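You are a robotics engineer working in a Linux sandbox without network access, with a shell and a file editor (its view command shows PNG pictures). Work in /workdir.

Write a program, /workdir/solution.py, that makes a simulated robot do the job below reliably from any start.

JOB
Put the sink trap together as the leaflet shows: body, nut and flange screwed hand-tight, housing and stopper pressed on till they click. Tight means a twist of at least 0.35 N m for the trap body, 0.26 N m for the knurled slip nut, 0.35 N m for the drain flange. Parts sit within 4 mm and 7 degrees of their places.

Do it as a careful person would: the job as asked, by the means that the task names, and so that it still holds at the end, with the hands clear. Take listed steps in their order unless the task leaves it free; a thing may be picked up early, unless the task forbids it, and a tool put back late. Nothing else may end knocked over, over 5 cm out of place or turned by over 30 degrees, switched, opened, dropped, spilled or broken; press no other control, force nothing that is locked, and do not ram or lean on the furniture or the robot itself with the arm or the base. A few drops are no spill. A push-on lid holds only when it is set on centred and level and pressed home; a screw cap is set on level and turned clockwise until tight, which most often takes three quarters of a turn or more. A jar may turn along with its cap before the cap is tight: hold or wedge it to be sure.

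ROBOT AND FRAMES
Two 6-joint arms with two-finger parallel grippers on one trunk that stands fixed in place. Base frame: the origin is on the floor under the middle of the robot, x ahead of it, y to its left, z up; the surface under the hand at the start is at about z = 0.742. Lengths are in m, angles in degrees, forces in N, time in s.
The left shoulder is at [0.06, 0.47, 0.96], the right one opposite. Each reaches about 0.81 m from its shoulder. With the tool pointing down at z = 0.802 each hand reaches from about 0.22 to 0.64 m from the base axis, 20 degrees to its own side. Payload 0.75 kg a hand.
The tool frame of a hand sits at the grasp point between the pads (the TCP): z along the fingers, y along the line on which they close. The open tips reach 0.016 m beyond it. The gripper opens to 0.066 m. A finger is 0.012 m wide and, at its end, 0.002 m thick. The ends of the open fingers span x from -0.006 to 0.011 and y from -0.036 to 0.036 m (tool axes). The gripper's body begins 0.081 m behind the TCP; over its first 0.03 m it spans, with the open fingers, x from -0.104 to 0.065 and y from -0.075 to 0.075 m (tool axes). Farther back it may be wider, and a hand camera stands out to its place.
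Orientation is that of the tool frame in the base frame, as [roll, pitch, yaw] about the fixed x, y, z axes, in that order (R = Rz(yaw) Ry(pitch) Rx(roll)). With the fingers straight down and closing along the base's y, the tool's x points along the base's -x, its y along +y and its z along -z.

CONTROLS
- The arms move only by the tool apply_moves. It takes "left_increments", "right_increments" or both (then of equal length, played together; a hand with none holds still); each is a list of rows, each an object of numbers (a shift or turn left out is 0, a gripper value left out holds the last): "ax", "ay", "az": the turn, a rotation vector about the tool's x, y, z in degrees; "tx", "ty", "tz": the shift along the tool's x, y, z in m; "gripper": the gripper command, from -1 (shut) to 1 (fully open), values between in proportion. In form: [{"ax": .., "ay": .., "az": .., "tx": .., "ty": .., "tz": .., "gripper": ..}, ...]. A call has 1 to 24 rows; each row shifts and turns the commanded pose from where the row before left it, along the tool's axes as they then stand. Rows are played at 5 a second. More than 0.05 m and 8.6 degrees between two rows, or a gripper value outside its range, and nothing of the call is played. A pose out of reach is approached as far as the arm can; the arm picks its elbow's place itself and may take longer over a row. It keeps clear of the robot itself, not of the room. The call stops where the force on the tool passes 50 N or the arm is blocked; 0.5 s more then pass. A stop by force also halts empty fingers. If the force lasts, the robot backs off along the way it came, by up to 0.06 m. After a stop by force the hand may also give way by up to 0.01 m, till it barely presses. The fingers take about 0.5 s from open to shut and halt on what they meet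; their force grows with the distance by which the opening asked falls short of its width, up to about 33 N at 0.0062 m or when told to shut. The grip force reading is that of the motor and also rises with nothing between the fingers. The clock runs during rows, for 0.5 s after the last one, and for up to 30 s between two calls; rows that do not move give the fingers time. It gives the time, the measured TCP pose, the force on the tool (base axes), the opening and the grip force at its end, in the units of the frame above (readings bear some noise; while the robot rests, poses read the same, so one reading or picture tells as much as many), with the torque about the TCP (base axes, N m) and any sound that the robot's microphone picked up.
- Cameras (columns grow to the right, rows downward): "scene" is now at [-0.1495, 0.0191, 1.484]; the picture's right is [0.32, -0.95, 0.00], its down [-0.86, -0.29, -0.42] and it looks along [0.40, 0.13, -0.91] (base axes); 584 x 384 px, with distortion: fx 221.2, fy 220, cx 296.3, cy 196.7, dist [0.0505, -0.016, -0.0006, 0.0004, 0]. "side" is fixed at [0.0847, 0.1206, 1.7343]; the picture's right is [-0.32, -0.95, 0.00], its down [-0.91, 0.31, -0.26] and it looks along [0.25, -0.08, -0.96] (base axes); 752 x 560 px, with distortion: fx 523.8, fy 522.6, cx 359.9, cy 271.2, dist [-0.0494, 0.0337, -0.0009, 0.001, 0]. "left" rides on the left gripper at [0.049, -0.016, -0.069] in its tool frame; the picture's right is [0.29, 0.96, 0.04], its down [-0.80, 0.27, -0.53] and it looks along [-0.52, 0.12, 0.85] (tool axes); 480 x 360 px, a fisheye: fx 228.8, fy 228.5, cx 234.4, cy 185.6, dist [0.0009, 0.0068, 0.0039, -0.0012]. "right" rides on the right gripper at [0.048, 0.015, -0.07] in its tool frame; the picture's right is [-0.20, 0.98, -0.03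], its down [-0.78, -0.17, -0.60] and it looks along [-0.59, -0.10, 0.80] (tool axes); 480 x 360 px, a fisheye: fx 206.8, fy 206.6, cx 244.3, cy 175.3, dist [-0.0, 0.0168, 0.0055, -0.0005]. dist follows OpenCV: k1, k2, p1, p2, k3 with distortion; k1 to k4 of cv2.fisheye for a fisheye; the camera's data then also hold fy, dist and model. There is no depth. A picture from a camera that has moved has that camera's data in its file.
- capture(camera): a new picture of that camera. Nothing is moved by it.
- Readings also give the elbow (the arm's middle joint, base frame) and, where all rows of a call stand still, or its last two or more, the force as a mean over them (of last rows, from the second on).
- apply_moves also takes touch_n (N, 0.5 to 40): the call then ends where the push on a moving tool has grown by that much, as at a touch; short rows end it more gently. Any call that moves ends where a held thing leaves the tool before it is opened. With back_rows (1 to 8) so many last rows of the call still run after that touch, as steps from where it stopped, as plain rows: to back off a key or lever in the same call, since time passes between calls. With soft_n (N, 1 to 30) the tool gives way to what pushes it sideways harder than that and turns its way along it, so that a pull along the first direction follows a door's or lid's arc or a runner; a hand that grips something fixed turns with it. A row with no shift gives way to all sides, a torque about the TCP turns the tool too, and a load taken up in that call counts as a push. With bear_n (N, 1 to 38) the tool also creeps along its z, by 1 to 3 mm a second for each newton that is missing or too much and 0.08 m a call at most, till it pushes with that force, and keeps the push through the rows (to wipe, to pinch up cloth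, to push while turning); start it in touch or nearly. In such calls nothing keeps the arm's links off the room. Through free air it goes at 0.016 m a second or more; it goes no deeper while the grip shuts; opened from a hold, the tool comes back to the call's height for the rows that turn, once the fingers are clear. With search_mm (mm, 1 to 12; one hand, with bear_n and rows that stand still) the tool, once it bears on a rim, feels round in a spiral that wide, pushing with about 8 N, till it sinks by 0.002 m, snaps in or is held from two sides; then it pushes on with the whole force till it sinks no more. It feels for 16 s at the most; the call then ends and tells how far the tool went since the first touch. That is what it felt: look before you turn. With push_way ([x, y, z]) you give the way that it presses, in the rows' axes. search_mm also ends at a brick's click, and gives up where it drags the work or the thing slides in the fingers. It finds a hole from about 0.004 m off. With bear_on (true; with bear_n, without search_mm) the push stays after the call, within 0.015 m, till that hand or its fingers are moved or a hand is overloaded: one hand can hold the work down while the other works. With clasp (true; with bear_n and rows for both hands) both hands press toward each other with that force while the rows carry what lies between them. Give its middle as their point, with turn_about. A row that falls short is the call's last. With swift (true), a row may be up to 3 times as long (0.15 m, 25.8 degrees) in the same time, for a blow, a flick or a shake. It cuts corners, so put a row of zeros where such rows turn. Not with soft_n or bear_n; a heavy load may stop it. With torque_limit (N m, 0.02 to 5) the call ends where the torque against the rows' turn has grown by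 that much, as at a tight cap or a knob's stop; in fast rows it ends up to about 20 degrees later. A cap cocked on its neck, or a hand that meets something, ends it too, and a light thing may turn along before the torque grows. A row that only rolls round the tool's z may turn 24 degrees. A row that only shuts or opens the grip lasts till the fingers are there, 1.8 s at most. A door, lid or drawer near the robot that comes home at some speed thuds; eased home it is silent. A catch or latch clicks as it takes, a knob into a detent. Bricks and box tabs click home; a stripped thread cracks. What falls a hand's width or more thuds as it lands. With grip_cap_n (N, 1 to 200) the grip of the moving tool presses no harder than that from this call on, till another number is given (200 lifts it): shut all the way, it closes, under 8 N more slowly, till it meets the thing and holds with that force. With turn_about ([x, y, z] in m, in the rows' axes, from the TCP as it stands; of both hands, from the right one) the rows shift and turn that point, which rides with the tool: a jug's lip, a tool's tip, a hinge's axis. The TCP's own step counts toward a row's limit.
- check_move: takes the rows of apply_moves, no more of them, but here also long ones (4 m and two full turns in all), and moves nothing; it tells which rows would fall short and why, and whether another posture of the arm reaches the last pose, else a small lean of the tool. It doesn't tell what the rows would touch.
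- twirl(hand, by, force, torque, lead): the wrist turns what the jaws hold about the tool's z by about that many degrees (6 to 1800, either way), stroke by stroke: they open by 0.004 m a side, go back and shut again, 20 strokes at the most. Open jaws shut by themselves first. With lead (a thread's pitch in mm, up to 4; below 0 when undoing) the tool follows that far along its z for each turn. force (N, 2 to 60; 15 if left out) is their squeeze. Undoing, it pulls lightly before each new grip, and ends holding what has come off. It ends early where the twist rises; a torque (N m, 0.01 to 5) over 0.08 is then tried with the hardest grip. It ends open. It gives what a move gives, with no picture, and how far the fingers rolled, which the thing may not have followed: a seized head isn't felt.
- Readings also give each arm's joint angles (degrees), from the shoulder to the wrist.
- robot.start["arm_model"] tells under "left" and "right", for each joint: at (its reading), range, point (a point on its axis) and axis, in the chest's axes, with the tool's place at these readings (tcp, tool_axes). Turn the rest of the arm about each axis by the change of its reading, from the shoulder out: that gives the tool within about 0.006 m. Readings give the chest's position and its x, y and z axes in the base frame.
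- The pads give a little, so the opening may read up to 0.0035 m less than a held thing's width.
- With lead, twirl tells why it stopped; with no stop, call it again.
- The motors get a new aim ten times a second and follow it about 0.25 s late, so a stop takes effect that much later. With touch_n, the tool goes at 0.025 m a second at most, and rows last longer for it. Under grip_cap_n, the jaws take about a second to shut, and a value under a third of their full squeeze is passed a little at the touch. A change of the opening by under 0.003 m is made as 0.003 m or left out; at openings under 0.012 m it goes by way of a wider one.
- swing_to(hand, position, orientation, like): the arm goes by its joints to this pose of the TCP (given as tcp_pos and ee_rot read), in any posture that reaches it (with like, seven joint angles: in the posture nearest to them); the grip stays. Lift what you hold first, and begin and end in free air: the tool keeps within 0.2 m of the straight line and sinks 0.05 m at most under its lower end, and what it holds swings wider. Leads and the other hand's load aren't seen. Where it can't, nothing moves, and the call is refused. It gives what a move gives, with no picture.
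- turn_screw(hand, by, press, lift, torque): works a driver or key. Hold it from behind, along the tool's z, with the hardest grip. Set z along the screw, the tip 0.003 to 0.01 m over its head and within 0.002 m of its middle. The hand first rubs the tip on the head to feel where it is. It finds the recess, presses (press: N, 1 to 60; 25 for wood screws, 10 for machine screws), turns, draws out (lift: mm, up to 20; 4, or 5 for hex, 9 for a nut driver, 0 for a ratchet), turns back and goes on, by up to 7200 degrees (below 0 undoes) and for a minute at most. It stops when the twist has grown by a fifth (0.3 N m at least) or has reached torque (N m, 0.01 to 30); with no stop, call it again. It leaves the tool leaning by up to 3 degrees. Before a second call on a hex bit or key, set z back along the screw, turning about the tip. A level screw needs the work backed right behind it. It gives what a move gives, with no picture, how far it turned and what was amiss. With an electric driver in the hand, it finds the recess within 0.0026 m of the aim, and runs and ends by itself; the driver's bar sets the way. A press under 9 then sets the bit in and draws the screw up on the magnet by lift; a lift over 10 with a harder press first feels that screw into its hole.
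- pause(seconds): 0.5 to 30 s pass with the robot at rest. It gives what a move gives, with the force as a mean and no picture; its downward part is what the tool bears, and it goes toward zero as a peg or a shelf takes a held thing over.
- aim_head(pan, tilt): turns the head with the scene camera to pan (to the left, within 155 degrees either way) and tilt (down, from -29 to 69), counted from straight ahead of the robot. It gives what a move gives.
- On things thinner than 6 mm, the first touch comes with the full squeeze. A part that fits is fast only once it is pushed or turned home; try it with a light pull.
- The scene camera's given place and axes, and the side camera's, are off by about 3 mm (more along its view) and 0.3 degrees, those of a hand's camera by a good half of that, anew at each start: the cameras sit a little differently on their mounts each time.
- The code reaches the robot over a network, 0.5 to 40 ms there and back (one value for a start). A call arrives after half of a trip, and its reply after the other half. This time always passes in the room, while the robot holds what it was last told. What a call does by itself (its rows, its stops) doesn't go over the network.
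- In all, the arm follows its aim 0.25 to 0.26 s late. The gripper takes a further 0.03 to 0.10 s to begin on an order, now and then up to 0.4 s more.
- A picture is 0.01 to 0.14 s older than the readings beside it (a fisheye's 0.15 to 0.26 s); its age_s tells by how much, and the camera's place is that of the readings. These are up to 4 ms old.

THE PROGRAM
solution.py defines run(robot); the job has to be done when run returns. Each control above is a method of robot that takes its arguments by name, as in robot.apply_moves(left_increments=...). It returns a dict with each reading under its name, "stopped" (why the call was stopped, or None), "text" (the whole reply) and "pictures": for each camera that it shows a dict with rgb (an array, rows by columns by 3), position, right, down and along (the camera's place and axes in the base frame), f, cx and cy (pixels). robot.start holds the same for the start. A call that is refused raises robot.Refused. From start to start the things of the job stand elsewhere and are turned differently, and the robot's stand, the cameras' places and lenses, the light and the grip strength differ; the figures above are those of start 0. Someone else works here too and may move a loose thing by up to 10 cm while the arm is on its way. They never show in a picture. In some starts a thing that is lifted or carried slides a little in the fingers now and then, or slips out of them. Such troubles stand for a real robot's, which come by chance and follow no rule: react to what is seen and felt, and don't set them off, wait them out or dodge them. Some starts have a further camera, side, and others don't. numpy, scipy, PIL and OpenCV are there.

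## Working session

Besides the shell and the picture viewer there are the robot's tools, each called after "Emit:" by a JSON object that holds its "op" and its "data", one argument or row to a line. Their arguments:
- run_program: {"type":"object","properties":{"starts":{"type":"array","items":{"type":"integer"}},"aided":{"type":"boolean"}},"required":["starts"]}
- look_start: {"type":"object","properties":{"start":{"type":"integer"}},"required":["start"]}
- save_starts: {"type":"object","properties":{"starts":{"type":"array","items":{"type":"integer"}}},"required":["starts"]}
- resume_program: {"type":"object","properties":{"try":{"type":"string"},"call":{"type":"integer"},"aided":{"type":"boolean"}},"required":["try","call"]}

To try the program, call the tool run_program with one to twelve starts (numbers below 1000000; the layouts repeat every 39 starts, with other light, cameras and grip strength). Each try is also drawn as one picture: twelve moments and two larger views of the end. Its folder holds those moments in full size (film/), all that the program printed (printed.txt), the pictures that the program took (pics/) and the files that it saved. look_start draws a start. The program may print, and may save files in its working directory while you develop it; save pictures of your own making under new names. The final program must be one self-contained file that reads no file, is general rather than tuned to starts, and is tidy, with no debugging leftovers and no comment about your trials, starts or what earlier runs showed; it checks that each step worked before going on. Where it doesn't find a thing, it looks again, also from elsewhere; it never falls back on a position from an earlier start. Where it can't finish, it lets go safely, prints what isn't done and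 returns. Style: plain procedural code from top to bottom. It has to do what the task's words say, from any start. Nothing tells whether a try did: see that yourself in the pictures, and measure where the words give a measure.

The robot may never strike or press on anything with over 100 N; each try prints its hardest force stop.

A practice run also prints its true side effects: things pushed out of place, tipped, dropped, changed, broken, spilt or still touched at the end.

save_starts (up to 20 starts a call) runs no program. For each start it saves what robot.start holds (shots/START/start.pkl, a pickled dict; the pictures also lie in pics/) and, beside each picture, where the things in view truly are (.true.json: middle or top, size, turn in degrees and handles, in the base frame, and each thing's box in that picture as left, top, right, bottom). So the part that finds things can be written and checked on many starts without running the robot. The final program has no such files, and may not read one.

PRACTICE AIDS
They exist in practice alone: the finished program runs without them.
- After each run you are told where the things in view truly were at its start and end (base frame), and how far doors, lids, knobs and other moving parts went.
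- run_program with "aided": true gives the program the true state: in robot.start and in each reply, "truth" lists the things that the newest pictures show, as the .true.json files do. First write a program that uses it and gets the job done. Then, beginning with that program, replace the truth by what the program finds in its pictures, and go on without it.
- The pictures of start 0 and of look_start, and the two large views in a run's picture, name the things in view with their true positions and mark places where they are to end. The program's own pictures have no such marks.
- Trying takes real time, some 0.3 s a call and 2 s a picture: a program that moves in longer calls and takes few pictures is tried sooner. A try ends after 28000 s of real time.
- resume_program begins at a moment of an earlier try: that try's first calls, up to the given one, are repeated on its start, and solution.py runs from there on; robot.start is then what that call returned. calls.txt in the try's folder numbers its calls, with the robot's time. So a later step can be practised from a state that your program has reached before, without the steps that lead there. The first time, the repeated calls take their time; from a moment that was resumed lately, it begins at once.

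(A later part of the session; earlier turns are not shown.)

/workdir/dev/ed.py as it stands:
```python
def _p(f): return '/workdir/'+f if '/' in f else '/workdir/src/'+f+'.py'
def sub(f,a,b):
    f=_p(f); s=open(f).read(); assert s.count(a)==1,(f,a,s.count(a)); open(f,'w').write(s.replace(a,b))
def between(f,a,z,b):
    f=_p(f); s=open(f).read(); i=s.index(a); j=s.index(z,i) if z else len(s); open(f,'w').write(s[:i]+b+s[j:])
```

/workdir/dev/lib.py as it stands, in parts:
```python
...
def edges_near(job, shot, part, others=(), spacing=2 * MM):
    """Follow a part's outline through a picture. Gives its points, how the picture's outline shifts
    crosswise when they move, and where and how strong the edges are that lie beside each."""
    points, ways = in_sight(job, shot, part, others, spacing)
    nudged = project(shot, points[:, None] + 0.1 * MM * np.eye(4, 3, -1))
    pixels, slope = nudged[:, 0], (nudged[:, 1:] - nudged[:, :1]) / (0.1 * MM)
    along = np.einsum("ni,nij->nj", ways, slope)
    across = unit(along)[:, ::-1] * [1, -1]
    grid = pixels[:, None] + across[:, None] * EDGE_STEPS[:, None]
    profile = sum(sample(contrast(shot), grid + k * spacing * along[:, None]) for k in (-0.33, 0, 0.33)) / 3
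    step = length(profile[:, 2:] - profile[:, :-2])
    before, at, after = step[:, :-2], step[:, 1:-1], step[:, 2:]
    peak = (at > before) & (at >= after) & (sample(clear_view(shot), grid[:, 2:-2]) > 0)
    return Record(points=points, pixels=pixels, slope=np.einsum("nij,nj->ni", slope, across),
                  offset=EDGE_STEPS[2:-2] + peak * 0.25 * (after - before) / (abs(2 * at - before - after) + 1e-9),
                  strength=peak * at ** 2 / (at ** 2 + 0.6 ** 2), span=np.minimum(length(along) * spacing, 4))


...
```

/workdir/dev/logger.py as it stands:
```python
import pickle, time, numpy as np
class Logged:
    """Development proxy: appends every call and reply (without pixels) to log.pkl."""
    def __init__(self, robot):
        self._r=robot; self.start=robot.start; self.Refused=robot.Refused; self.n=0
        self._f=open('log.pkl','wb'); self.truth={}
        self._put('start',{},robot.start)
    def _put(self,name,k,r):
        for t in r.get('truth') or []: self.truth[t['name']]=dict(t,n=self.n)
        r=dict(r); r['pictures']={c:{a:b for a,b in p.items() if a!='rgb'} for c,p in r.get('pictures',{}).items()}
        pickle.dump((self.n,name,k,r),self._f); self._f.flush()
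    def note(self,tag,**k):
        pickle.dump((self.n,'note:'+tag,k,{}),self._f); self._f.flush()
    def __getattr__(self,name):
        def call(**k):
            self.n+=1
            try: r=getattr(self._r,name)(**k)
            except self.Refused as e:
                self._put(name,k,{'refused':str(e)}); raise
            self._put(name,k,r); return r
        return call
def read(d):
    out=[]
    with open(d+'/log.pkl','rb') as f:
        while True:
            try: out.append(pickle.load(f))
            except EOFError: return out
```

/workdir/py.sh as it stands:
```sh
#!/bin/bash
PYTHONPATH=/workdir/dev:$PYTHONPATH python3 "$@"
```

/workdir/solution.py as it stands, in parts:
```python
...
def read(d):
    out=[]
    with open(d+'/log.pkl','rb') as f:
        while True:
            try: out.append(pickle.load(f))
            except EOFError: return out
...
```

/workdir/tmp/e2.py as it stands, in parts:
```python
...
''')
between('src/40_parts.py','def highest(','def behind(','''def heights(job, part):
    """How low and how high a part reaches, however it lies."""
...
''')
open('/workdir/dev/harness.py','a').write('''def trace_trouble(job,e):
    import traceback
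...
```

View /workdir/runs/067_start88/film.png

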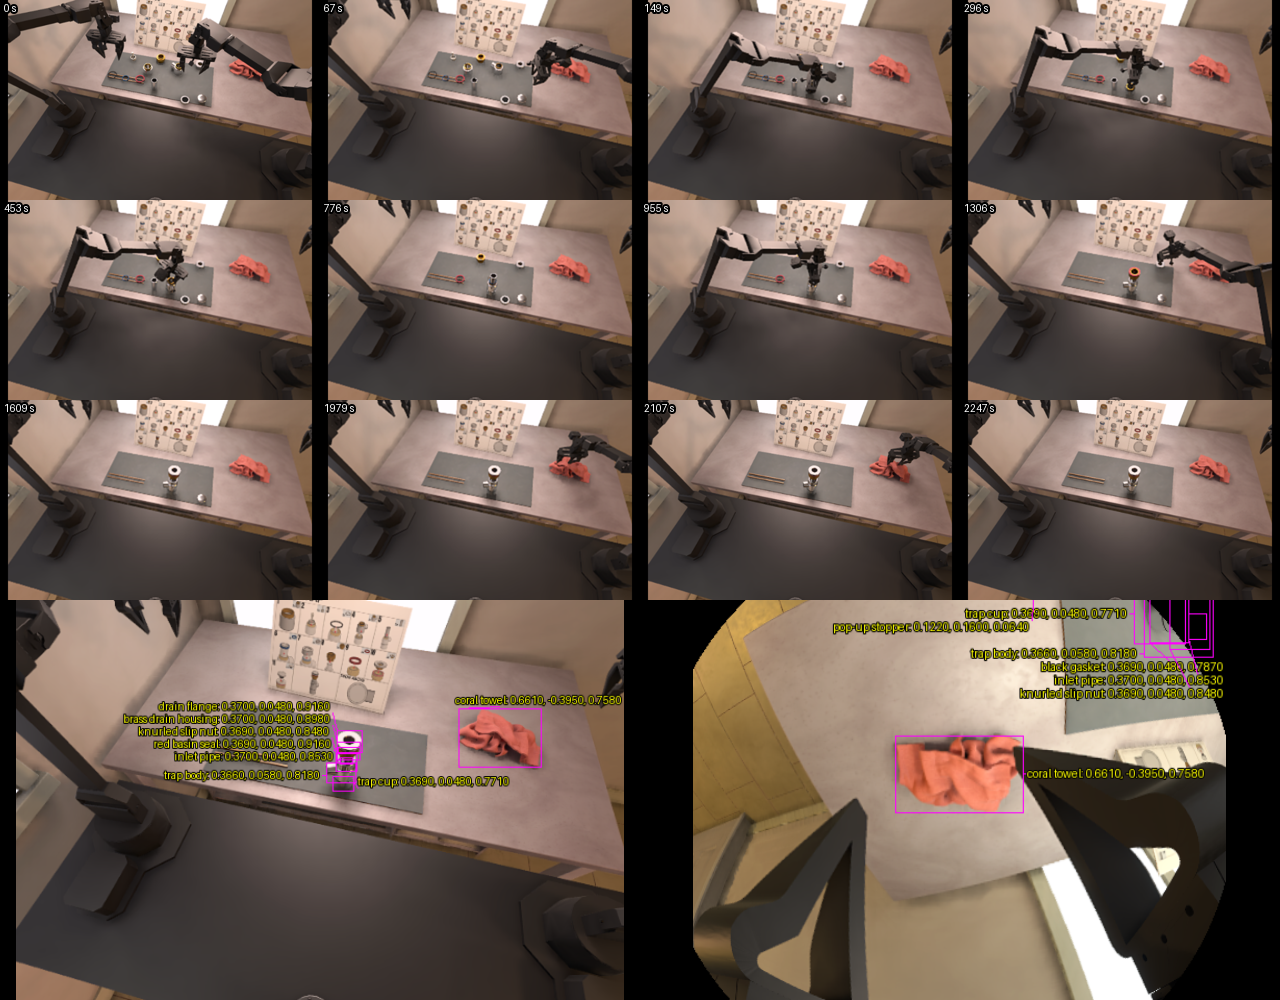

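```bash
cd /workdir && cat build.sh && ./py.sh dev/audit.py $(ls runs | grep '^06[67]' | sed 's/^0//; s/start//') 2>&1 | grep -v "^   " | cut -c1-150; ./build.sh && python3 -m py_compile solution.py && wc solution.py && grep -n -i "trace\|truth\|pickle\|open(\|import \|debug\|start [0-9]" solution.py; awk 'length>120{print FILENAME": "FNR": "length}' solution.py; python3 -m pyflakes solution.py 2>&1 | head; cat > tmp/unused.py <<'EOF'
import ast,collections
src=open('/workdir/solution.py').read(); t=ast.parse(src)
loads=collections.Counter(n.id for n in ast.walk(t) if isinstance(n,ast.Name) and isinstance(n.ctx,ast.Load))
for n in t.body:
    names=[n.name] if isinstance(n,ast.FunctionDef) else [x.id for g in getattr(n,'targets',[]) for x in ast.walk(g) if isinstance(x,ast.Name)]
    if isinstance(n,(ast.Import,ast.ImportFrom)): names=[a.asname or a.name for a in n.names]
    for x in names:
        if not loads[x]: print('unused global',x)
    if isinstance(n,ast.FunctionDef):
        l={m.id for m in ast.walk(n) if isinstance(m,ast.Name) and isinstance(m.ctx,ast.Load)}
        s={m.id for m in ast.walk(n) if isinstance(m,ast.Name) and isinstance(m.ctx,ast.Store)}|{a.arg for a in n.args.args}
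        for x in s-l-{'_'}: print('unused local',n.name,x)
attrs_s={n.attr for n in ast.walk(t) if isinstance(n,ast.Attribute) and isinstance(n.ctx,ast.Store)}|{k.arg for n in ast.walk(t) if isinstance(n,ast.Call) and getattr(n.func,'id','')=='Record' for k in n.keywords}
attrs_l={n.attr for n in ast.walk(t) if isinstance(n,ast.Attribute) and isinstance(n.ctx,ast.Load)}
print('unused attrs',attrs_s-attrs_l)
EOF
python3 tmp/unused.py
```

```text
#!/bin/bash
# build.sh            -> final solution.py ; build.sh test.py -> solution.py with logger and a test's run()
cd /workdir
cat src/*.py > dev/lib.py; (echo "from lib import *"; cat dev/harness.py) > dev/harn.py
if [ -z "$1" ]; then grep -v '^ *trace[_a-z]*(\|# trace$' dev/lib.py > solution.py; else cat dev/lib.py dev/logger.py dev/harness.py "$@" > solution.py; fi
python3 -m py_compile solution.py
66_100 body 1255° 0.55/0.52 back -1 | nut 1259° 0.56/0.50 back -1 | flange 1231° 0.55/0.49 back 0 | off seal 1.8 tilt cup 0
66_101 body 1312° 0.55/0.52 back -4 | nut 1332° 0.56/0.47 back -1 | flange 1324° 0.60/0.52 back -1 | off seal 1.7 tilt cup 0
66_86 body 1309° 0.71/0.62 back -7 | nut 1314° 0.45/0.38 back 0 | flange 1301° 0.64/0.56 back 0 | off strainer 1.7 tilt cup 0
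66_90 body 1256° 0.56/0.48 back -10 | nut 1269° 0.51/0.44 back 1 | flange 1246° 0.62/0.56 back 0 | off seal 1.4 tilt cup 0
66_93 body 1272° 0.56/0.50 back -8 | nut 1274° 0.54/0.44 back 1 | flange 1258° 0.68/0.60 back 0 | off strainer 2.2 tilt cup 0
66_97 body 1116° 0.52/0.47 back -1 | nut 1122° 0.48/0.41 back 0 | flange 939° 0.60/0.51 back -1 | off pipe 1.2 tilt cup 0
67_85 body 1210° 0.52/0.46 back -6 | nut 1122° 0.50/0.44 back 0 | flange 1083° 0.55/0.51 back 0 | off seal 1.5 tilt cup 0
67_87 body 1163° 0.69/0.62 back -2 | nut 1110° 0.45/0.36 back 1 | flange 1062° 0.54/0.46 back 0 | off strainer 2.0 tilt cup 0
67_88 body 1119° 0.54/0.49 back -5 | nut 1268° 0.51/0.49 back 1 | flange 989° 0.56/0.48 back 0 | off stopper 901.1 tilt stopper 52
67_89 body 1248° 0.66/0.58 back -4 | nut 1248° 0.47/0.41 back 0 | flange 1201° 0.55/0.48 back 0 | off strainer 1.0 tilt cup 0
67_91 body 1294° 0.65/0.53 back -8 | nut 1301° 0.45/0.38 back 0 | flange 1287° 0.54/0.45 back 0 | off strainer 1.1 tilt cup 0
67_92 body 1165° 0.72/0.65 back -5 | nut 1121° 0.56/0.49 back 0 | flange 1052° 0.70/0.60 back -1 | off seal 1.8 tilt cup 0
67_93 body 1276° 0.67/0.59 back -6 | nut 1274° 0.47/0.41 back -1 | flange 1257° 0.61/0.52 back 0 | off strainer 2.0 tilt cup 0
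67_94 body 1334° 0.58/0.48 back -8 | nut 1305° 0.45/0.40 back 0 | flange 1292° 0.61/0.54 back 0 | off gasket 1.2 tilt cup 0
67_95 body 1250° 0.52/0.47 back -3 | nut 1262° 0.45/0.36 back 0 | flange 1035° 0.67/0.59 back 0 | off strainer 1.7 tilt cup 0
67_97 body 1132° 0.65/0.56 back -4 | nut 1122° 0.49/0.41 back 0 | flange 958° 0.59/0.55 back -1 | off strainer 1.6 tilt cup 0
 2072 13330 98335 solution.py
2:from types import SimpleNamespace as Record
4:import cv2
5:import numpy as np
6:from scipy import sparse
7:from scipy.sparse.csgraph import connected_components
8:from scipy.spatial import ConvexHull, KDTree
9:from scipy.spatial.transform import Rotation
python3.13: No module named pyflakes
unused global run
unused attrs {'pixels'}
```

```bash
cd /workdir && sed -n 1,94p src/20_arm.py; cat src/50_survey.py src/55_find.py
```

```text
# ---------------------------------------------------------------- arms

TOOL_IN_LINK = np.array([[0.0, 0, 1], [0, 1, 0], [-1, 0, 0]])
OPEN = 66 * MM
STIFFNESS = np.array([43, 200, 200, 78, 37, 10.4])


def make_arm(start, name):
    """Link lengths from the robot's own model; joint angles are counted right-handed on both arms."""
    model = start["arm_model"][name]
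    point = np.array(model["point"])
    upper = point[3] - point[1]
    mirror = np.sign(model["axis"][0][2])
    return Record(
        name=name, shoulder=point[1] + start["chest position"], upper=length(upper),
        crank=angle_between(UP, upper) - model["at"][1] * DEG, fore=length(point[5] - point[3]),
        hand=length(model["tcp"] - point[5]), sign=np.array([mirror, 1, 1, mirror, 1, mirror]),
        limits=np.delete(model["range"], 2, 0) * DEG, mount=None, lens=None, errors=np.zeros(15),
        read=None, aim=None, gap=OPEN, force=None, moment=None, holds=None,
        side=np.zeros(6), bias=np.zeros(6), play=np.zeros(6))


def chain(arm, q):
    """Tool pose, joint axes and points on them, for true joint angles."""
    waist = about(2, q[0])
    elbow = arm.shoulder + arm.upper * (waist @ about(1, q[1] + arm.crank))[:, 2]
    fore = waist @ about(1, q[1] + q[2] - np.pi / 2) @ about(0, q[3])
    wrist = elbow + arm.fore * fore[:, 0]
    link = fore @ about(1, q[4]) @ about(0, q[5])
    axes = np.array([UP, waist[:, 1], waist[:, 1], fore[:, 0], fore[:, 1], link[:, 0]])
    points = np.array([arm.shoulder, arm.shoulder, elbow, wrist, wrist, wrist])
    return pose(link @ TOOL_IN_LINK, wrist + arm.hand * link[:, 0]), axes, points


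def jacobian(arm, q, point):
    """Shift of a point that rides on the tool, and the tool's turn, for each joint."""
    _, axes, points = chain(arm, q)
    return np.vstack([np.cross(axes, point - points).T, axes.T])


def solve(arm, tool, near=None, margin=True):
    """True joint angles for a tool pose, or None where the arm can't take it with room to spare."""
    reach = tool[:3, 3] - arm.hand * tool[:3, 2] - arm.shoulder
    span = length(reach)
    if not 0.15 < span < arm.upper + arm.fore - 0.008 * margin:
        return None
    waist = np.arctan2(reach[1], reach[0])
    slope = np.arccos(reach[2] / span)
    upper = slope - np.arccos((arm.upper ** 2 + span ** 2 - arm.fore ** 2) / (2 * arm.upper * span))
    fore = slope + np.arccos((arm.fore ** 2 + span ** 2 - arm.upper ** 2) / (2 * arm.fore * span))
    wrist = (about(2, waist) @ about(1, fore - np.pi / 2)).T @ tool[:3, :3] @ TOOL_IN_LINK.T
    options = []
    for flip in (1, -1):
        q = np.array([waist, upper - arm.crank, fore - upper + arm.crank,
                      np.arctan2(flip * wrist[1, 0], -flip * wrist[2, 0]),
                      flip * np.arccos(np.clip(wrist[0, 0], -1, 1)),
                      np.arctan2(flip * wrist[0, 1], flip * wrist[0, 2])])
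        options.append((abs(q[3] - (0 if near is None else near[3])), flip, q))
    q = min(options)[2]
    motor = q - arm.errors[:6]
    inside = np.all((motor > arm.limits[:, 0] + 3 * DEG) & (motor < arm.limits[:, 1] - 3 * DEG))
    return q if inside or not margin else None


def spare_reach(arm, q):
    return arm.upper + arm.fore - length(chain(arm, q)[2][3] - arm.shoulder)


def levers(arm, q):
    """How far the arm's weight hangs out from the shoulder, the elbow and the wrist."""
    hand = arm.hand * (np.sin(q[1] + q[2]) * np.cos(q[4]) + np.cos(q[1] + q[2]) * np.sin(q[4]) * np.cos(q[3]))
    fore = arm.fore * np.sin(q[1] + q[2]) + 0.35 * hand
    return np.array([0, 1.6 * arm.upper * np.sin(q[1] + arm.crank) + fore, fore, 0, hand, 0])


def joint_errors(arm, q):
    """Matrix from the joints' zero errors and the links' bending to true minus read angles."""
    return np.hstack([np.eye(6), np.diag(levers(arm, q))[:, [1, 2, 4]]])


def true_angles(arm, read=None):
    read = arm.read if read is None else read
    return read + joint_errors(arm, read) @ arm.errors[:9]


def tool_pose(arm, read=None):
    return chain(arm, true_angles(arm, read))[0]


def read_pose(reply, name):
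    return pose(Rotation.from_euler("xyz", reply[name + "_ee_rot"], degrees=True).as_matrix(),
                reply[name + "_tcp_pos"])


# ---------------------------------------------------------------- looking round

PARKED = np.array([5, 0, 85, 0, 90, 0]) * DEG
FINGERS_DOWN = np.diag([-1.0, 1.0, -1.0])
OVERVIEWS = [(0.33, 0.38, 0.93, 10, 0), (0.28, 0.22, 0.91, 0, -12), (0.30, 0.06, 0.91, -10, -5),
             (0.42, 0.03, 0.90, 10, 8), (0.56, 0.06, 0.91, -40, 25), (0.52, 0.20, 0.90, 20, 0),
             (0.52, 0.34, 0.92, 70, -10), (0.42, 0.22, 0.89, 110, 0)]
SLANT_VIEWS = [(0.44, 0.15, 0.92, 185, 0), (0.40, 0.15, 0.89, -80, 0), (0.36, 0.12, 1.02, 15, 5),
               (0.50, 0.10, 0.92, 25, 35), (0.46, 0.02, 0.93, 40, 85), (0.38, -0.02, 0.94, 55, 80)]


def survey_pose(arm, x, y, z, yaw, lean):
    """A pose on the arm's own side; yaw counts toward the other side, lean away from the shoulder."""
    side = np.sign(arm.shoulder[1])
    place = np.array([x, side * y, z])
    outward = unit((place - arm.shoulder) * [1, 1, 0])
    return pose(turn(np.cross(outward, UP) * lean * DEG) @ about(2, -side * yaw * DEG) @ FINGERS_DOWN, place)


def survey(job, arm, higher):
    """Pictures of the board and the leaflet from many postures of one arm."""
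    shots = []
    for x, y, z, yaw, lean in OVERVIEWS + SLANT_VIEWS:
        q = solve(arm, survey_pose(arm, x - higher, y, z + higher, yaw, lean))
        swing(job, arm, q)
        follow(job, arm, [q])
        shots.append(snap(job, arm))
    swing(job, arm, PARKED)
    return shots


def look_round(job, arm, turned):
    """Pictures of the arm's side of the board, from above all that stands on it."""
    park(job, other_arm(job, arm))
    set_fingers(job, arm, OPEN)
    shots, lowest = [], max(heights(job, part)[1] for part in job.parts.values()) + 40 * MM
    for x, y, z, yaw, lean in OVERVIEWS:
        travel(job, arm, survey_pose(arm, x, y, max(z, lowest), yaw + turned, lean))
        shots.append(snap(job, arm))
    return shots


# ---------------------------------------------------------------- finding the parts

MIDDLE = np.array([0.43, 0.02, 0.0])
REACH = (0.25, 0.49, 0)
RAIL = 7.5 * MM
BOARD = 5.5 * MM
APART = 28 * MM
# Merits of a fit from which a part counts as likely, and as plainly, found.
LIKELY = 0.38
PLAIN = 0.48
# Weights of red, green and blue that bring out the black, the blue and the red ring.
COLOURS = dict(gasket=(-0.2, -0.2, -0.2), washer=(-1, 0, 1), seal=(1, -1, 0))


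def nearest_views(shots, point, count=6):
    views = [shot for shot in shots if sample(clear_view(shot), project(shot, point[None]))[0] > 0]
    return sorted(views, key=lambda shot: length(camera_pose(shot)[:3, 3] - point))[:count]


def red_places(shots):
    """The few places on the table that are most clearly redder than everything round them."""
    places, chosen = MIDDLE + 0.755 * UP + lattice(REACH, 5 * MM), []
    around = np.vstack([np.zeros(3), 65 * MM * circle(6)])
    redness = np.zeros((len(around), len(places)))
    for shot in shots:
        red, green, blue = np.log(shot.rgb.astype(np.float32) + 15).transpose(2, 0, 1)
        mask = np.clip(red - np.maximum(green, blue) - 0.35, 0, 0.3) * clear_view(shot)
        redness += sample(cv2.GaussianBlur(mask, (0, 0), 16), project(shot, places + around[:, None]))
    excess = redness[0] - redness[1:].max(0)
    for _ in range(3):
        chosen.append(places[excess.argmax()])
        excess[length(places - chosen[-1]) < 40 * MM] = -np.inf
    return chosen


def measure_seal(job, shots):
    """The red seal is told by its colour. It gives the parts' size and, lying on its rails, the board's height."""
    fits, shifts = [], lattice((0.028, 0.028, 0.028), 2.5 * MM)
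    for rank, place in enumerate(red_places(shots)):
        for job.scale in (0.92, 0.97, 1.02, 1.07):
            seal, views = make_part("seal", pose(np.eye(3), place)), nearest_views(shots, place)
            seal.frame[:3, 3] += shifts[try_shifts(job, views, [seal], (), shifts, 1.2, 10 * MM).argmax()]
            score = fit_parts(job, views, [seal], doubt=2 * MM, size=0.03) - 0.03 * rank
            fits.append((score, job.scale, seal.frame[2, 3] - RAIL))
    score, job.scale, job.board = max(fits)
    if score < SURE:
        raise RuntimeError("the seal doesn't show")


def tipped(job, part, tilt):
    """Frames of a part that touches a level top at a tilt, toward all sides, with its middle over the origin."""
    frame = pose(about(1, tilt), np.zeros(3))
    frame[:3, 3] -= [middle_of(job, copy_at(part, frame))[0], 0, heights(job, copy_at(part, frame))[0]]
    return [swung(frame, about(2, yaw), UP) for yaw in np.arange(24 if np.sin(tilt) > 0.1 else 1) * 15 * DEG]


def resting_frames(job, part):
    """The ways in which a part can lie on a level top; upright comes first."""
    frames = [np.eye(4)]
    if part.name in RINGS:
        return [shifted(frames[0], RAIL * UP)] + frames
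    corners = np.array([(radius, z) for radius, *ends in part.shape[:, 1:4] for z in ends])
    hull = ConvexHull(np.vstack([corners, corners * [-1, 1]]))
    inner, outer, low, high = part.shape[:, :4].T
    centre = np.average((low + high) / 2, weights=(outer ** 2 - inner ** 2) * (high - low))
    for (x, z, _), side in zip(hull.equations, hull.points[hull.simplices]):
        ends = np.sort((side - [0, centre]) @ [-z, x])
        if x > -0.01 and z > -0.99 and max(ends[0], -ends[1]) < 1 * MM:
            frames += tipped(job, part, 0.9999 * np.arctan2(x, -z))
    return frames


def standing_frames(job, part):
    return [frame for frame in resting_frames(job, part) if abs(frame[2, 2]) > 0.99]


def lying_frames(job, part):
    """On the board or beside it."""
    return [shifted(frame, -depth * UP) for depth in (0, BOARD) for frame in resting_frames(job, part)]


def leaning_frames(job, part):
    """Propped up by something else. A ring looks the same either way up."""
    tilts = np.arange(20, 90 if part.name in RINGS else 170, 13) * DEG
    return [frame for tilt in tilts for frame in tipped(job, part, tilt)]


def standing_out(scores):
    """How far each score in a square of 3 mm steps exceeds those 6 mm off. An outline that merely lies along
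    a straight edge, or in clutter, doesn't stand out."""
    ring = np.uint8(abs(length(lattice((2, 2, 0), 1)) - 2.1) < 0.2).reshape(5, 5)
    square = scores.reshape(int(np.sqrt(len(scores))), -1)
    return (square - 0.7 * cv2.dilate(square, ring, borderValue=1)).ravel()


def coloured_share(job, shots, ring):
    """How much of a ring's wall shows more of the ring's colour than the things round it do."""
    out = circle(24) @ ring.frame[:3, :3].T * ring.shape[0, :2].mean() * job.scale
    points = middle_of(job, ring) + np.array([out, 1.6 * out])
    tints = [np.log(sample(shot.rgb, project(shot, points)) + 15.0) @ COLOURS[ring.name] for shot in shots]
    return np.mean([wall > np.median(around) + 0.25 for wall, around in tints])


def examine(job, shots, part, frame):
    """A copy of a part, fitted to the pictures near a frame, with the fit's merit. It keeps the frame's tilt
    unless another is clearly better."""
    trial, views = copy_at(part, frame), nearest_views(shots, middle_of(job, copy_at(part, frame)))
    trial.merit = 0.0
    if len(views) < 3:
        return trial
    rough_fit(job, views, [trial], (), 4 * MM, 7.5 * MM)
    score, level = fit_parts(job, views, [trial], doubt=1.5 * MM, tilt=0.01 * DEG), trial.frame
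    tilted = fit_parts(job, views, [trial], doubt=3.5 * MM, tilt=10 * DEG) - 0.03 * (frame[2, 2] > 0.99)
    if tilted < score:
        trial.frame = level
    if -BOARD - 5 * MM < heights(job, trial)[0] - job.board < RAIL + 5 * MM:
        peak = standing_out(try_shifts(job, views, [trial], (), lattice((7 * MM, 7 * MM, 0), 3 * MM)))[12]
        trial.merit = max(score, tilted) + peak - 0.06 * (frame[2, 2] < -0.99)
        if part.name in RINGS:
            trial.merit -= 0.5 * max(0.7 - coloured_share(job, views, trial), 0)
    return trial


def search(job, shots, part, frames, lost, nearest=APART, farthest=np.inf):
    """The likeliest frames of a part all over the table, within bounds on its distance from the parts
    that aren't lost."""
    shifts, found, chosen = lattice((0.037, 0.037, 0), 3 * MM), [], []
    taken = [middle_of(job, job.parts[name]) for name in SHAPES if name not in lost]
    taken = KDTree(np.vstack([job.leaflet] + taken)[:, :2])
    for tile in MIDDLE + job.board * UP + lattice(REACH, 0.06):
        views = nearest_views(shots, tile + part.shape[-1, 3] / 2 * UP, 4)
        apart = taken.query((tile + shifts)[:, :2])[0]
        free = (apart > nearest) & (apart < farthest)
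        for frame in frames if free.any() else ():
            scores = free * standing_out(try_shifts(job, views, [copy_at(part, shifted(frame, tile))], (), shifts,
                                                    1.2, 7 * MM))
            found.append((scores.max(), shifted(frame, tile + shifts[scores.argmax()])))
    for _, frame in sorted(found, key=lambda place: -place[0])[:60]:
        if all(length((frame - other)[:3, 3]) > 20 * MM or length((frame - other)[:3, 2]) > 0.4 for other in chosen):
            chosen.append(frame)
    return chosen[:5 + len(frames) // 8]


def locate(job, shots, lost):
    """Find lost parts anywhere on the table: standing, else lying, else leaning, which has to fit better since
    there are so many ways. The best fits get their places first, the stopper a little later, since its plain disc
    fits other rims too. Returns the names of those that don't show."""
    trials = []
    for ways, discount, needed, nearest, farthest in ((standing_frames, 0, PLAIN, APART, np.inf),
                                                      (lying_frames, 0, PLAIN, APART, np.inf),
                                                      (leaning_frames, 0.15, LIKELY, 18 * MM, 58 * MM)):
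        for part in map(job.parts.get, lost):
            for frame in search(job, shots, part, ways(job, part), lost, nearest, farthest):
                trial = examine(job, shots, part, frame)
                trial.merit, trial.nearest = trial.merit - discount, nearest
                trials.append(trial)
        for trial in sorted(trials, key=lambda each: 0.15 * (each.name == "stopper") - each.merit):
            trace_found(job, trial)
            if trial.name in lost and trial.merit > needed and all(
                    length((middle_of(job, job.parts[name]) - middle_of(job, trial))[:2]) > trial.nearest
                    for name in SHAPES if name not in lost):
                job.parts[trial.name].frame = trial.frame
                lost = [name for name in lost if name != trial.name]
    return lost


def leaflet_spots(spots):
    """The spots on the slanting plane behind the board, which bears most of them."""
    spots = spots[(abs(spots - [0.72, 0.1, 0.88]) < [0.18, 0.5, 0.16]).all(1)]
    terms, miss = np.c_[spots[:, 1:], np.ones(len(spots))], np.zeros(len(spots))
    for _ in range(20):
        weight = 1 / np.hypot(miss, 2 * MM)
        miss = spots[:, 0] - terms @ np.linalg.lstsq(terms * weight[:, None], spots[:, 0] * weight, rcond=None)[0]
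    return spots[abs(miss) < 4 * MM]


def map_surroundings(job, points):
    """Keep the spots of the leaflet and other scenery, the rails' place, and how far the board surely goes."""
    places = np.array([[*middle_of(job, part)[:2], heights(job, part)[0]] for part in job.parts.values()])
    above = points[:, 2] - job.board
    apart = KDTree(places[:, :2]).query(points[:, :2])[0]
    points = points[(above > 0.02) & (above < 0.27) & (points[:, 0] > 0.3) & ((apart > 0.06) | (above > 0.1))]
    job.scenery = KDTree(np.vstack([job.leaflet, points[KDTree(points).query(points, 5)[0][:, 4] < 0.04]]))
    job.rails = [job.parts[name].frame[:3, 3].copy() for name in RINGS]
    corners = cv2.convexHull(np.float32(places[places[:, 2] > job.board - BOARD / 2, :2]))[:, 0]
    job.board_outline = np.c_[corners, np.full(len(corners), job.board)]


def find_everything(job, higher):
    """Look round with both arms; learn their errors from the pictures, and find all the parts in them."""
    for arm in job.arms:
        swing(job, arm, PARKED)
    shots = [shot for arm in job.arms for shot in survey(job, arm, higher)]
    spots = calibrate(job, shots)
    job.leaflet = leaflet_spots(spots)
    measure_seal(job, shots)
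    job.parts = {name: make_part(name, pose(np.eye(3), MIDDLE + job.board * UP)) for name in SHAPES}
    missing = locate(job, shots, list(SHAPES))
    map_surroundings(job, spots)
    if missing:
        look_again(job, job.parts[missing[0]])
        map_surroundings(job, spots)


def still_there(job, shots, part):
    trial = examine(job, shots, part, part.frame)
    trace_found(job, trial)
    if trial.merit > PLAIN:
        part.frame = trial.frame
    return trial.merit > PLAIN


def as_one(job, parts):
    """Parts that stand in one another, the cup first, as one part."""
    tubes = np.vstack([part.shape + (part.frame - parts[0].frame)[2, 3] / job.scale * np.array([0, 0, 1, 1, 0, 0])
                       for part in parts if part.name not in RINGS + ("strainer",)])
    return Record(name="trap", shape=tubes[tubes[:, 3].argsort()], frame=parts[0].frame, hand=None)


def on_top(job, part, height):
    return copy_at(part, pose(np.eye(3), on_axis(job, height)))


def find_trap(job, shots, top, lost):
    """Find the trap, with or without a further part on top, where it stood or else anywhere on the table."""
    traps = [as_one(job, trap_parts(job) + more) for more in ([], [top])]
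    trials = [examine(job, shots, trap, trap.frame) for trap in traps]
    if max(trial.merit for trial in trials) < PLAIN:
        trials += [examine(job, shots, trap, frame) for trap in traps
                   for frame in search(job, shots, trap, [np.eye(4)], lost + job.built)]
    best = max(trials, key=lambda trial: trial.merit)
    trace_found(job, *trials)
    if best.merit > LIKELY:
        centre_trap(job, best.frame[:3, 3])
    return best.merit > LIKELY


def shows_on_trap(job, shots, top):
    """Whether a part shows on the trap. A ring can't be told from the shoulder that it lies on."""
    views = nearest_views(shots, top_of(job, top))
    rough_fit(job, views, [top], trap_parts(job), 3 * MM, 4 * MM)
    score = fit_parts(job, views, [top], trap_parts(job), doubt=1.5 * MM, lift=1 * MM)
    trace(job, job.worker, "shows on trap", score, (top.frame[:3, 3] - on_axis(job, 0)) / MM)
    return top.name not in RINGS and score > SURE


def look_again(job, part):
    """Look over the whole board for what has moved or fallen, and from elsewhere if the trap or the part whose
    turn it is doesn't show. That part may have come off the trap, or have dropped into its place on it."""
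    shots = []
    height = height_of(job, part.frame[:3, 3]) if part.name in job.built else STEPS[part.name].rest
    job.built = [name for name in job.built if name != part.name]
    for turned in (0, 60):
        shots += [shot for arm in job.arms for shot in look_round(job, arm, turned)]
        lost = [name for name in SHAPES if name not in job.built and not still_there(job, shots, job.parts[name])]
        if job.built and not find_trap(job, shots, on_top(job, part, height), lost):
            continue
        on_trap = job.built and part.name in lost and shows_on_trap(job, shots, on_top(job, part, height))
        missing = locate(job, shots, [name for name in lost if name != part.name or not on_trap])
        if on_trap or job.built and turned and part.name in missing:
            put_at(job, part, height)
            job.built.append(part.name)
        if part.name in job.built or part.name not in missing:
            return
    raise RuntimeError("the pictures don't show the %s" % ("trap standing" if job.built else part.name))
```

```bash
cd /workdir && cat > tmp/e.py <<'EOF'
import sys
sys.path.insert(0,'/workdir/dev')
from ed import *
sub('40_parts','Record(points=points, pixels=pixels, slope=','Record(points=points, slope=')
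EOF
grep -n "\.pixels" dev/*.py | grep -v "dev/lib.py" | cut -c1-140; ls runs/067_start85/pics | head -32 | tr '\n' ' '; cat > tmp/k2.py <<'EOF'
import cv2,glob,numpy as np
ims=[]
for d in sorted(glob.glob('/workdir/runs/067_*'))+sorted(glob.glob('/workdir/runs/066_*'))[:2]:
    f=[x for x in sorted(glob.glob(d+'/pics/*left.png'))]
    im=cv2.imread(f[13]); cv2.putText(im,d[-7:],(5,20),0,.6,(0,255,255),2); ims.append(im[:260])
cv2.imwrite('/workdir/tmp/m.png',np.vstack([np.hstack(ims[k:k+4]) for k in (0,4,8)]))
EOF
python3 tmp/k2.py
```

```text
000_left.json 000_left.png 000_right.json 000_right.png 000_scene.json 000_scene.png 000_side.json 000_side.png 006_left.json 006_left.png 009_left.json 009_left.png 012_left.json 012_left.png 016_left.json 016_left.png 019_left.json 019_left.png 023_left.json 023_left.png 026_left.json 026_left.png 030_left.json 030_left.png 033_left.json 033_left.png 037_left.json 037_left.png 040_left.json 040_left.png 044_left.json 044_left.png 
```

View /workdir/tmp/m.png

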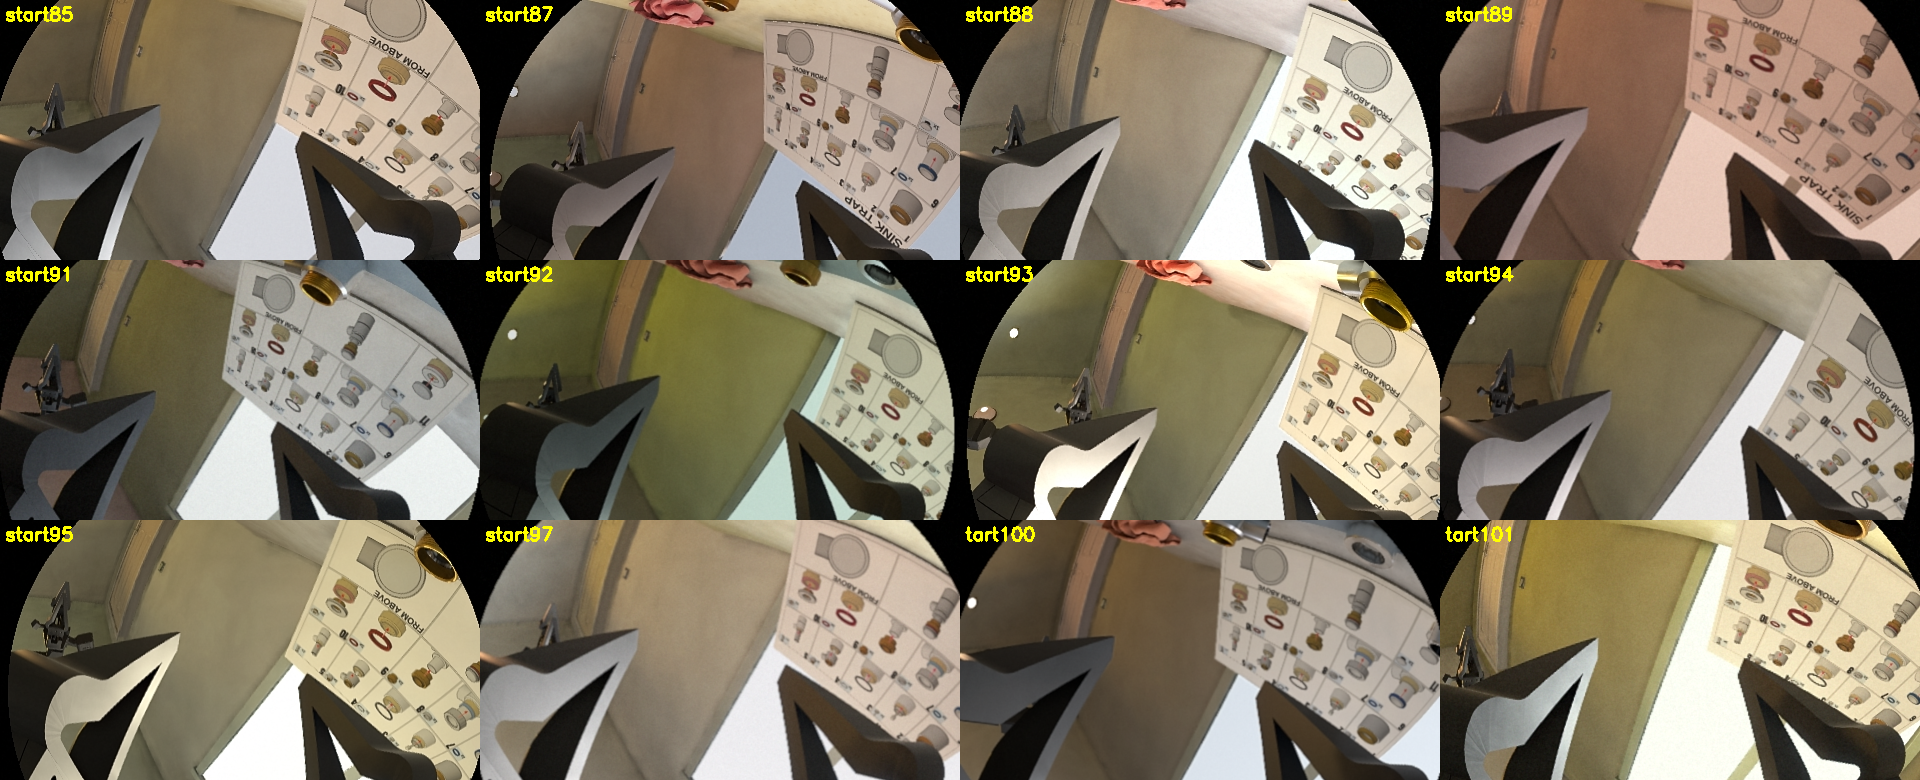

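```bash
cd /workdir && python3 tmp/e.py && ./build.sh && python3 tmp/unused.py && cp solution.py tmp/final_068.py && md5sum solution.py
```

```text
unused global run
unused attrs set()
63ab89f10bef3fafeea93b7ea37423f3  solution.py
```

Emit:
{"op": "run_program", "data": {
  "starts": [26,27,28]
}}

```text
start 26: the program ran to its end; ended at 1858 s after 1568 calls; force stops 0; side effects: none; picture: runs/068_start26/film.png
truly, at the start (base frame, m): trap cup middle [0.527, -0.02, 0.781], turned -176.0 degrees; hair strainer middle [0.316, -0.002, 0.783], turned 33.0 degrees; black gasket middle [0.391, 0.317, 0.763], turned 64.0 degrees; inlet pipe middle [0.328, 0.308, 0.793], turned 142.0 degrees; blue slip washer middle [0.377, 0.235, 0.764], turned 83.0 degrees; red basin seal middle [0.371, 0.157, 0.765], turned -96.0 degrees; trap body middle [0.406, -0.084, 0.783], turned -172.0 degrees; knurled slip nut middle [0.387, -0.169, 0.763], turned 2.0 degrees; brass drain housing middle [0.463, -0.208, 0.774], turned -80.0 degrees; drain flange middle [0.319, -0.139, 0.764], turned -4.0 degrees; pop-up stopper middle [0.554, -0.172, 0.768], turned -23.0 degrees; plumbing board middle [0.429, 0.034, 0.754], turned -96.0 degrees
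truly, at the end (base frame, m): trap cup middle [0.376, 0.066, 0.781], turned -146.0 degrees; hair strainer middle [0.375, 0.065, 0.792], turned 14.0 degrees; black gasket middle [0.375, 0.065, 0.797], turned 35.0 degrees; inlet pipe middle [0.376, 0.066, 0.864], turned 100.0 degrees; blue slip washer middle [0.376, 0.066, 0.861], turned 44.0 degrees; red basin seal middle [0.376, 0.067, 0.928], turned -105.0 degrees; trap body middle [0.386, 0.071, 0.829], turned -65.0 degrees; knurled slip nut middle [0.376, 0.066, 0.86], turned -161.0 degrees; brass drain housing middle [0.376, 0.066, 0.91], turned 46.0 degrees; drain flange middle [0.376, 0.066, 0.928], turned 132.0 degrees; pop-up stopper middle [0.376, 0.066, 0.936], turned 4.0 degrees; coral towel middle [0.561, -0.518, 0.769], its own corners [[0.533, -0.401, 0.754], [0.483, -0.504, 0.754], [0.451, -0.621, 0.755], [0.562, -0.423, 0.79]], 29% lying open
The trap is put together.

start 27: the program ran to its end; ended at 2281 s after 1818 calls; force stops 0; side effects: none; picture: runs/068_start27/film.png
truly, at the start (base frame, m): trap cup middle [0.427, -0.017, 0.767], turned -120.0 degrees; hair strainer middle [0.484, 0.233, 0.769], turned 61.0 degrees; black gasket middle [0.391, 0.276, 0.749], turned -120.0 degrees; inlet pipe middle [0.464, 0.08, 0.778], turned 46.0 degrees; blue slip washer middle [0.383, 0.186, 0.751], turned 103.0 degrees; red basin seal middle [0.38, 0.109, 0.751], turned -94.0 degrees; trap body middle [0.555, -0.01, 0.769], turned 5.0 degrees; knurled slip nut middle [0.298, -0.044, 0.749], turned 36.0 degrees; brass drain housing middle [0.543, -0.199, 0.76], turned 35.0 degrees; drain flange middle [0.297, -0.168, 0.751], turned -54.0 degrees; pop-up stopper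 middle [0.34, -0.36, 0.748], turned -8.0 degrees; plumbing board middle [0.442, -0.012, 0.741], turned -94.0 degrees
truly, at the end (base frame, m): trap cup middle [0.384, -0.103, 0.767], turned -110.0 degrees; hair strainer middle [0.383, -0.104, 0.777], turned 131.0 degrees; black gasket middle [0.384, -0.103, 0.783], turned 56.0 degrees; inlet pipe middle [0.384, -0.104, 0.848], turned 86.0 degrees; blue slip washer middle [0.384, -0.104, 0.845], turned -83.0 degrees; red basin seal middle [0.384, -0.104, 0.91], turned -98.0 degrees; trap body middle [0.394, -0.104, 0.813], turned -93.0 degrees; knurled slip nut middle [0.384, -0.103, 0.843], turned -100.0 degrees; brass drain housing middle [0.384, -0.104, 0.892], turned 44.0 degrees; drain flange middle [0.384, -0.104, 0.91], turned 171.0 degrees; pop-up stopper middle [0.384, -0.104, 0.918], turned 145.0 degrees; coral towel middle [0.593, -0.558, 0.755], its own corners [[0.56, -0.442, 0.74], [0.514, -0.547, 0.74], [0.486, -0.665, 0.741], [0.591, -0.464, 0.776]], 29% lying open
stopper: the right arm was stopped: stopped in row 9 (right hand): the held thing left the tool; the commanded pose is now the measured one
stopper: the right arm was stopped: stopped in row 7 (right hand): the held thing left the tool; the commanded pose is now the measured one
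The trap is put together.

start 28: the program ran to its end; ended at 1792 s after 1497 calls; force stops 0; side effects: none; picture: runs/068_start28/film.png
truly, at the start (base frame, m): trap cup middle [0.434, 0.077, 0.779], turned 124.0 degrees; hair strainer middle [0.497, 0.307, 0.781], turned 81.0 degrees; black gasket middle [0.381, 0.306, 0.763], turned -100.0 degrees; inlet pipe middle [0.537, 0.043, 0.791], turned -11.0 degrees; blue slip washer middle [0.375, 0.226, 0.764], turned 101.0 degrees; red basin seal middle [0.377, 0.145, 0.765], turned 95.0 degrees; trap body middle [0.509, -0.066, 0.781], turned 87.0 degrees; knurled slip nut middle [0.574, -0.037, 0.763], turned 70.0 degrees; brass drain housing middle [0.3, 0.072, 0.773], turned 19.0 degrees; drain flange middle [0.494, -0.177, 0.764], turned -66.0 degrees; pop-up stopper middle [0.403, -0.289, 0.767], turned -103.0 degrees; plumbing board middle [0.436, 0.023, 0.755], turned -92.0 degrees
truly, at the end (base frame, m): trap cup middle [0.367, -0.07, 0.779], turned 75.0 degrees; hair strainer middle [0.366, -0.071, 0.789], turned 131.0 degrees; black gasket middle [0.367, -0.07, 0.795], turned 50.0 degrees; inlet pipe middle [0.367, -0.07, 0.857], turned -57.0 degrees; blue slip washer middle [0.367, -0.07, 0.854], turned -93.0 degrees; red basin seal middle [0.367, -0.07, 0.916], turned -51.0 degrees; trap body middle [0.357, -0.07, 0.824], turned 93.0 degrees; knurled slip nut middle [0.367, -0.07, 0.853], turned 82.0 degrees; brass drain housing middle [0.367, -0.07, 0.899], turned 10.0 degrees; drain flange middle [0.367, -0.07, 0.916], turned -21.0 degrees; pop-up stopper middle [0.367, -0.07, 0.924], turned -76.0 degrees; coral towel middle [0.604, -0.518, 0.769], its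 own corners [[0.568, -0.404, 0.754], [0.525, -0.51, 0.754], [0.501, -0.628, 0.755], [0.599, -0.424, 0.79]], 29% lying open
The trap is put together.
```

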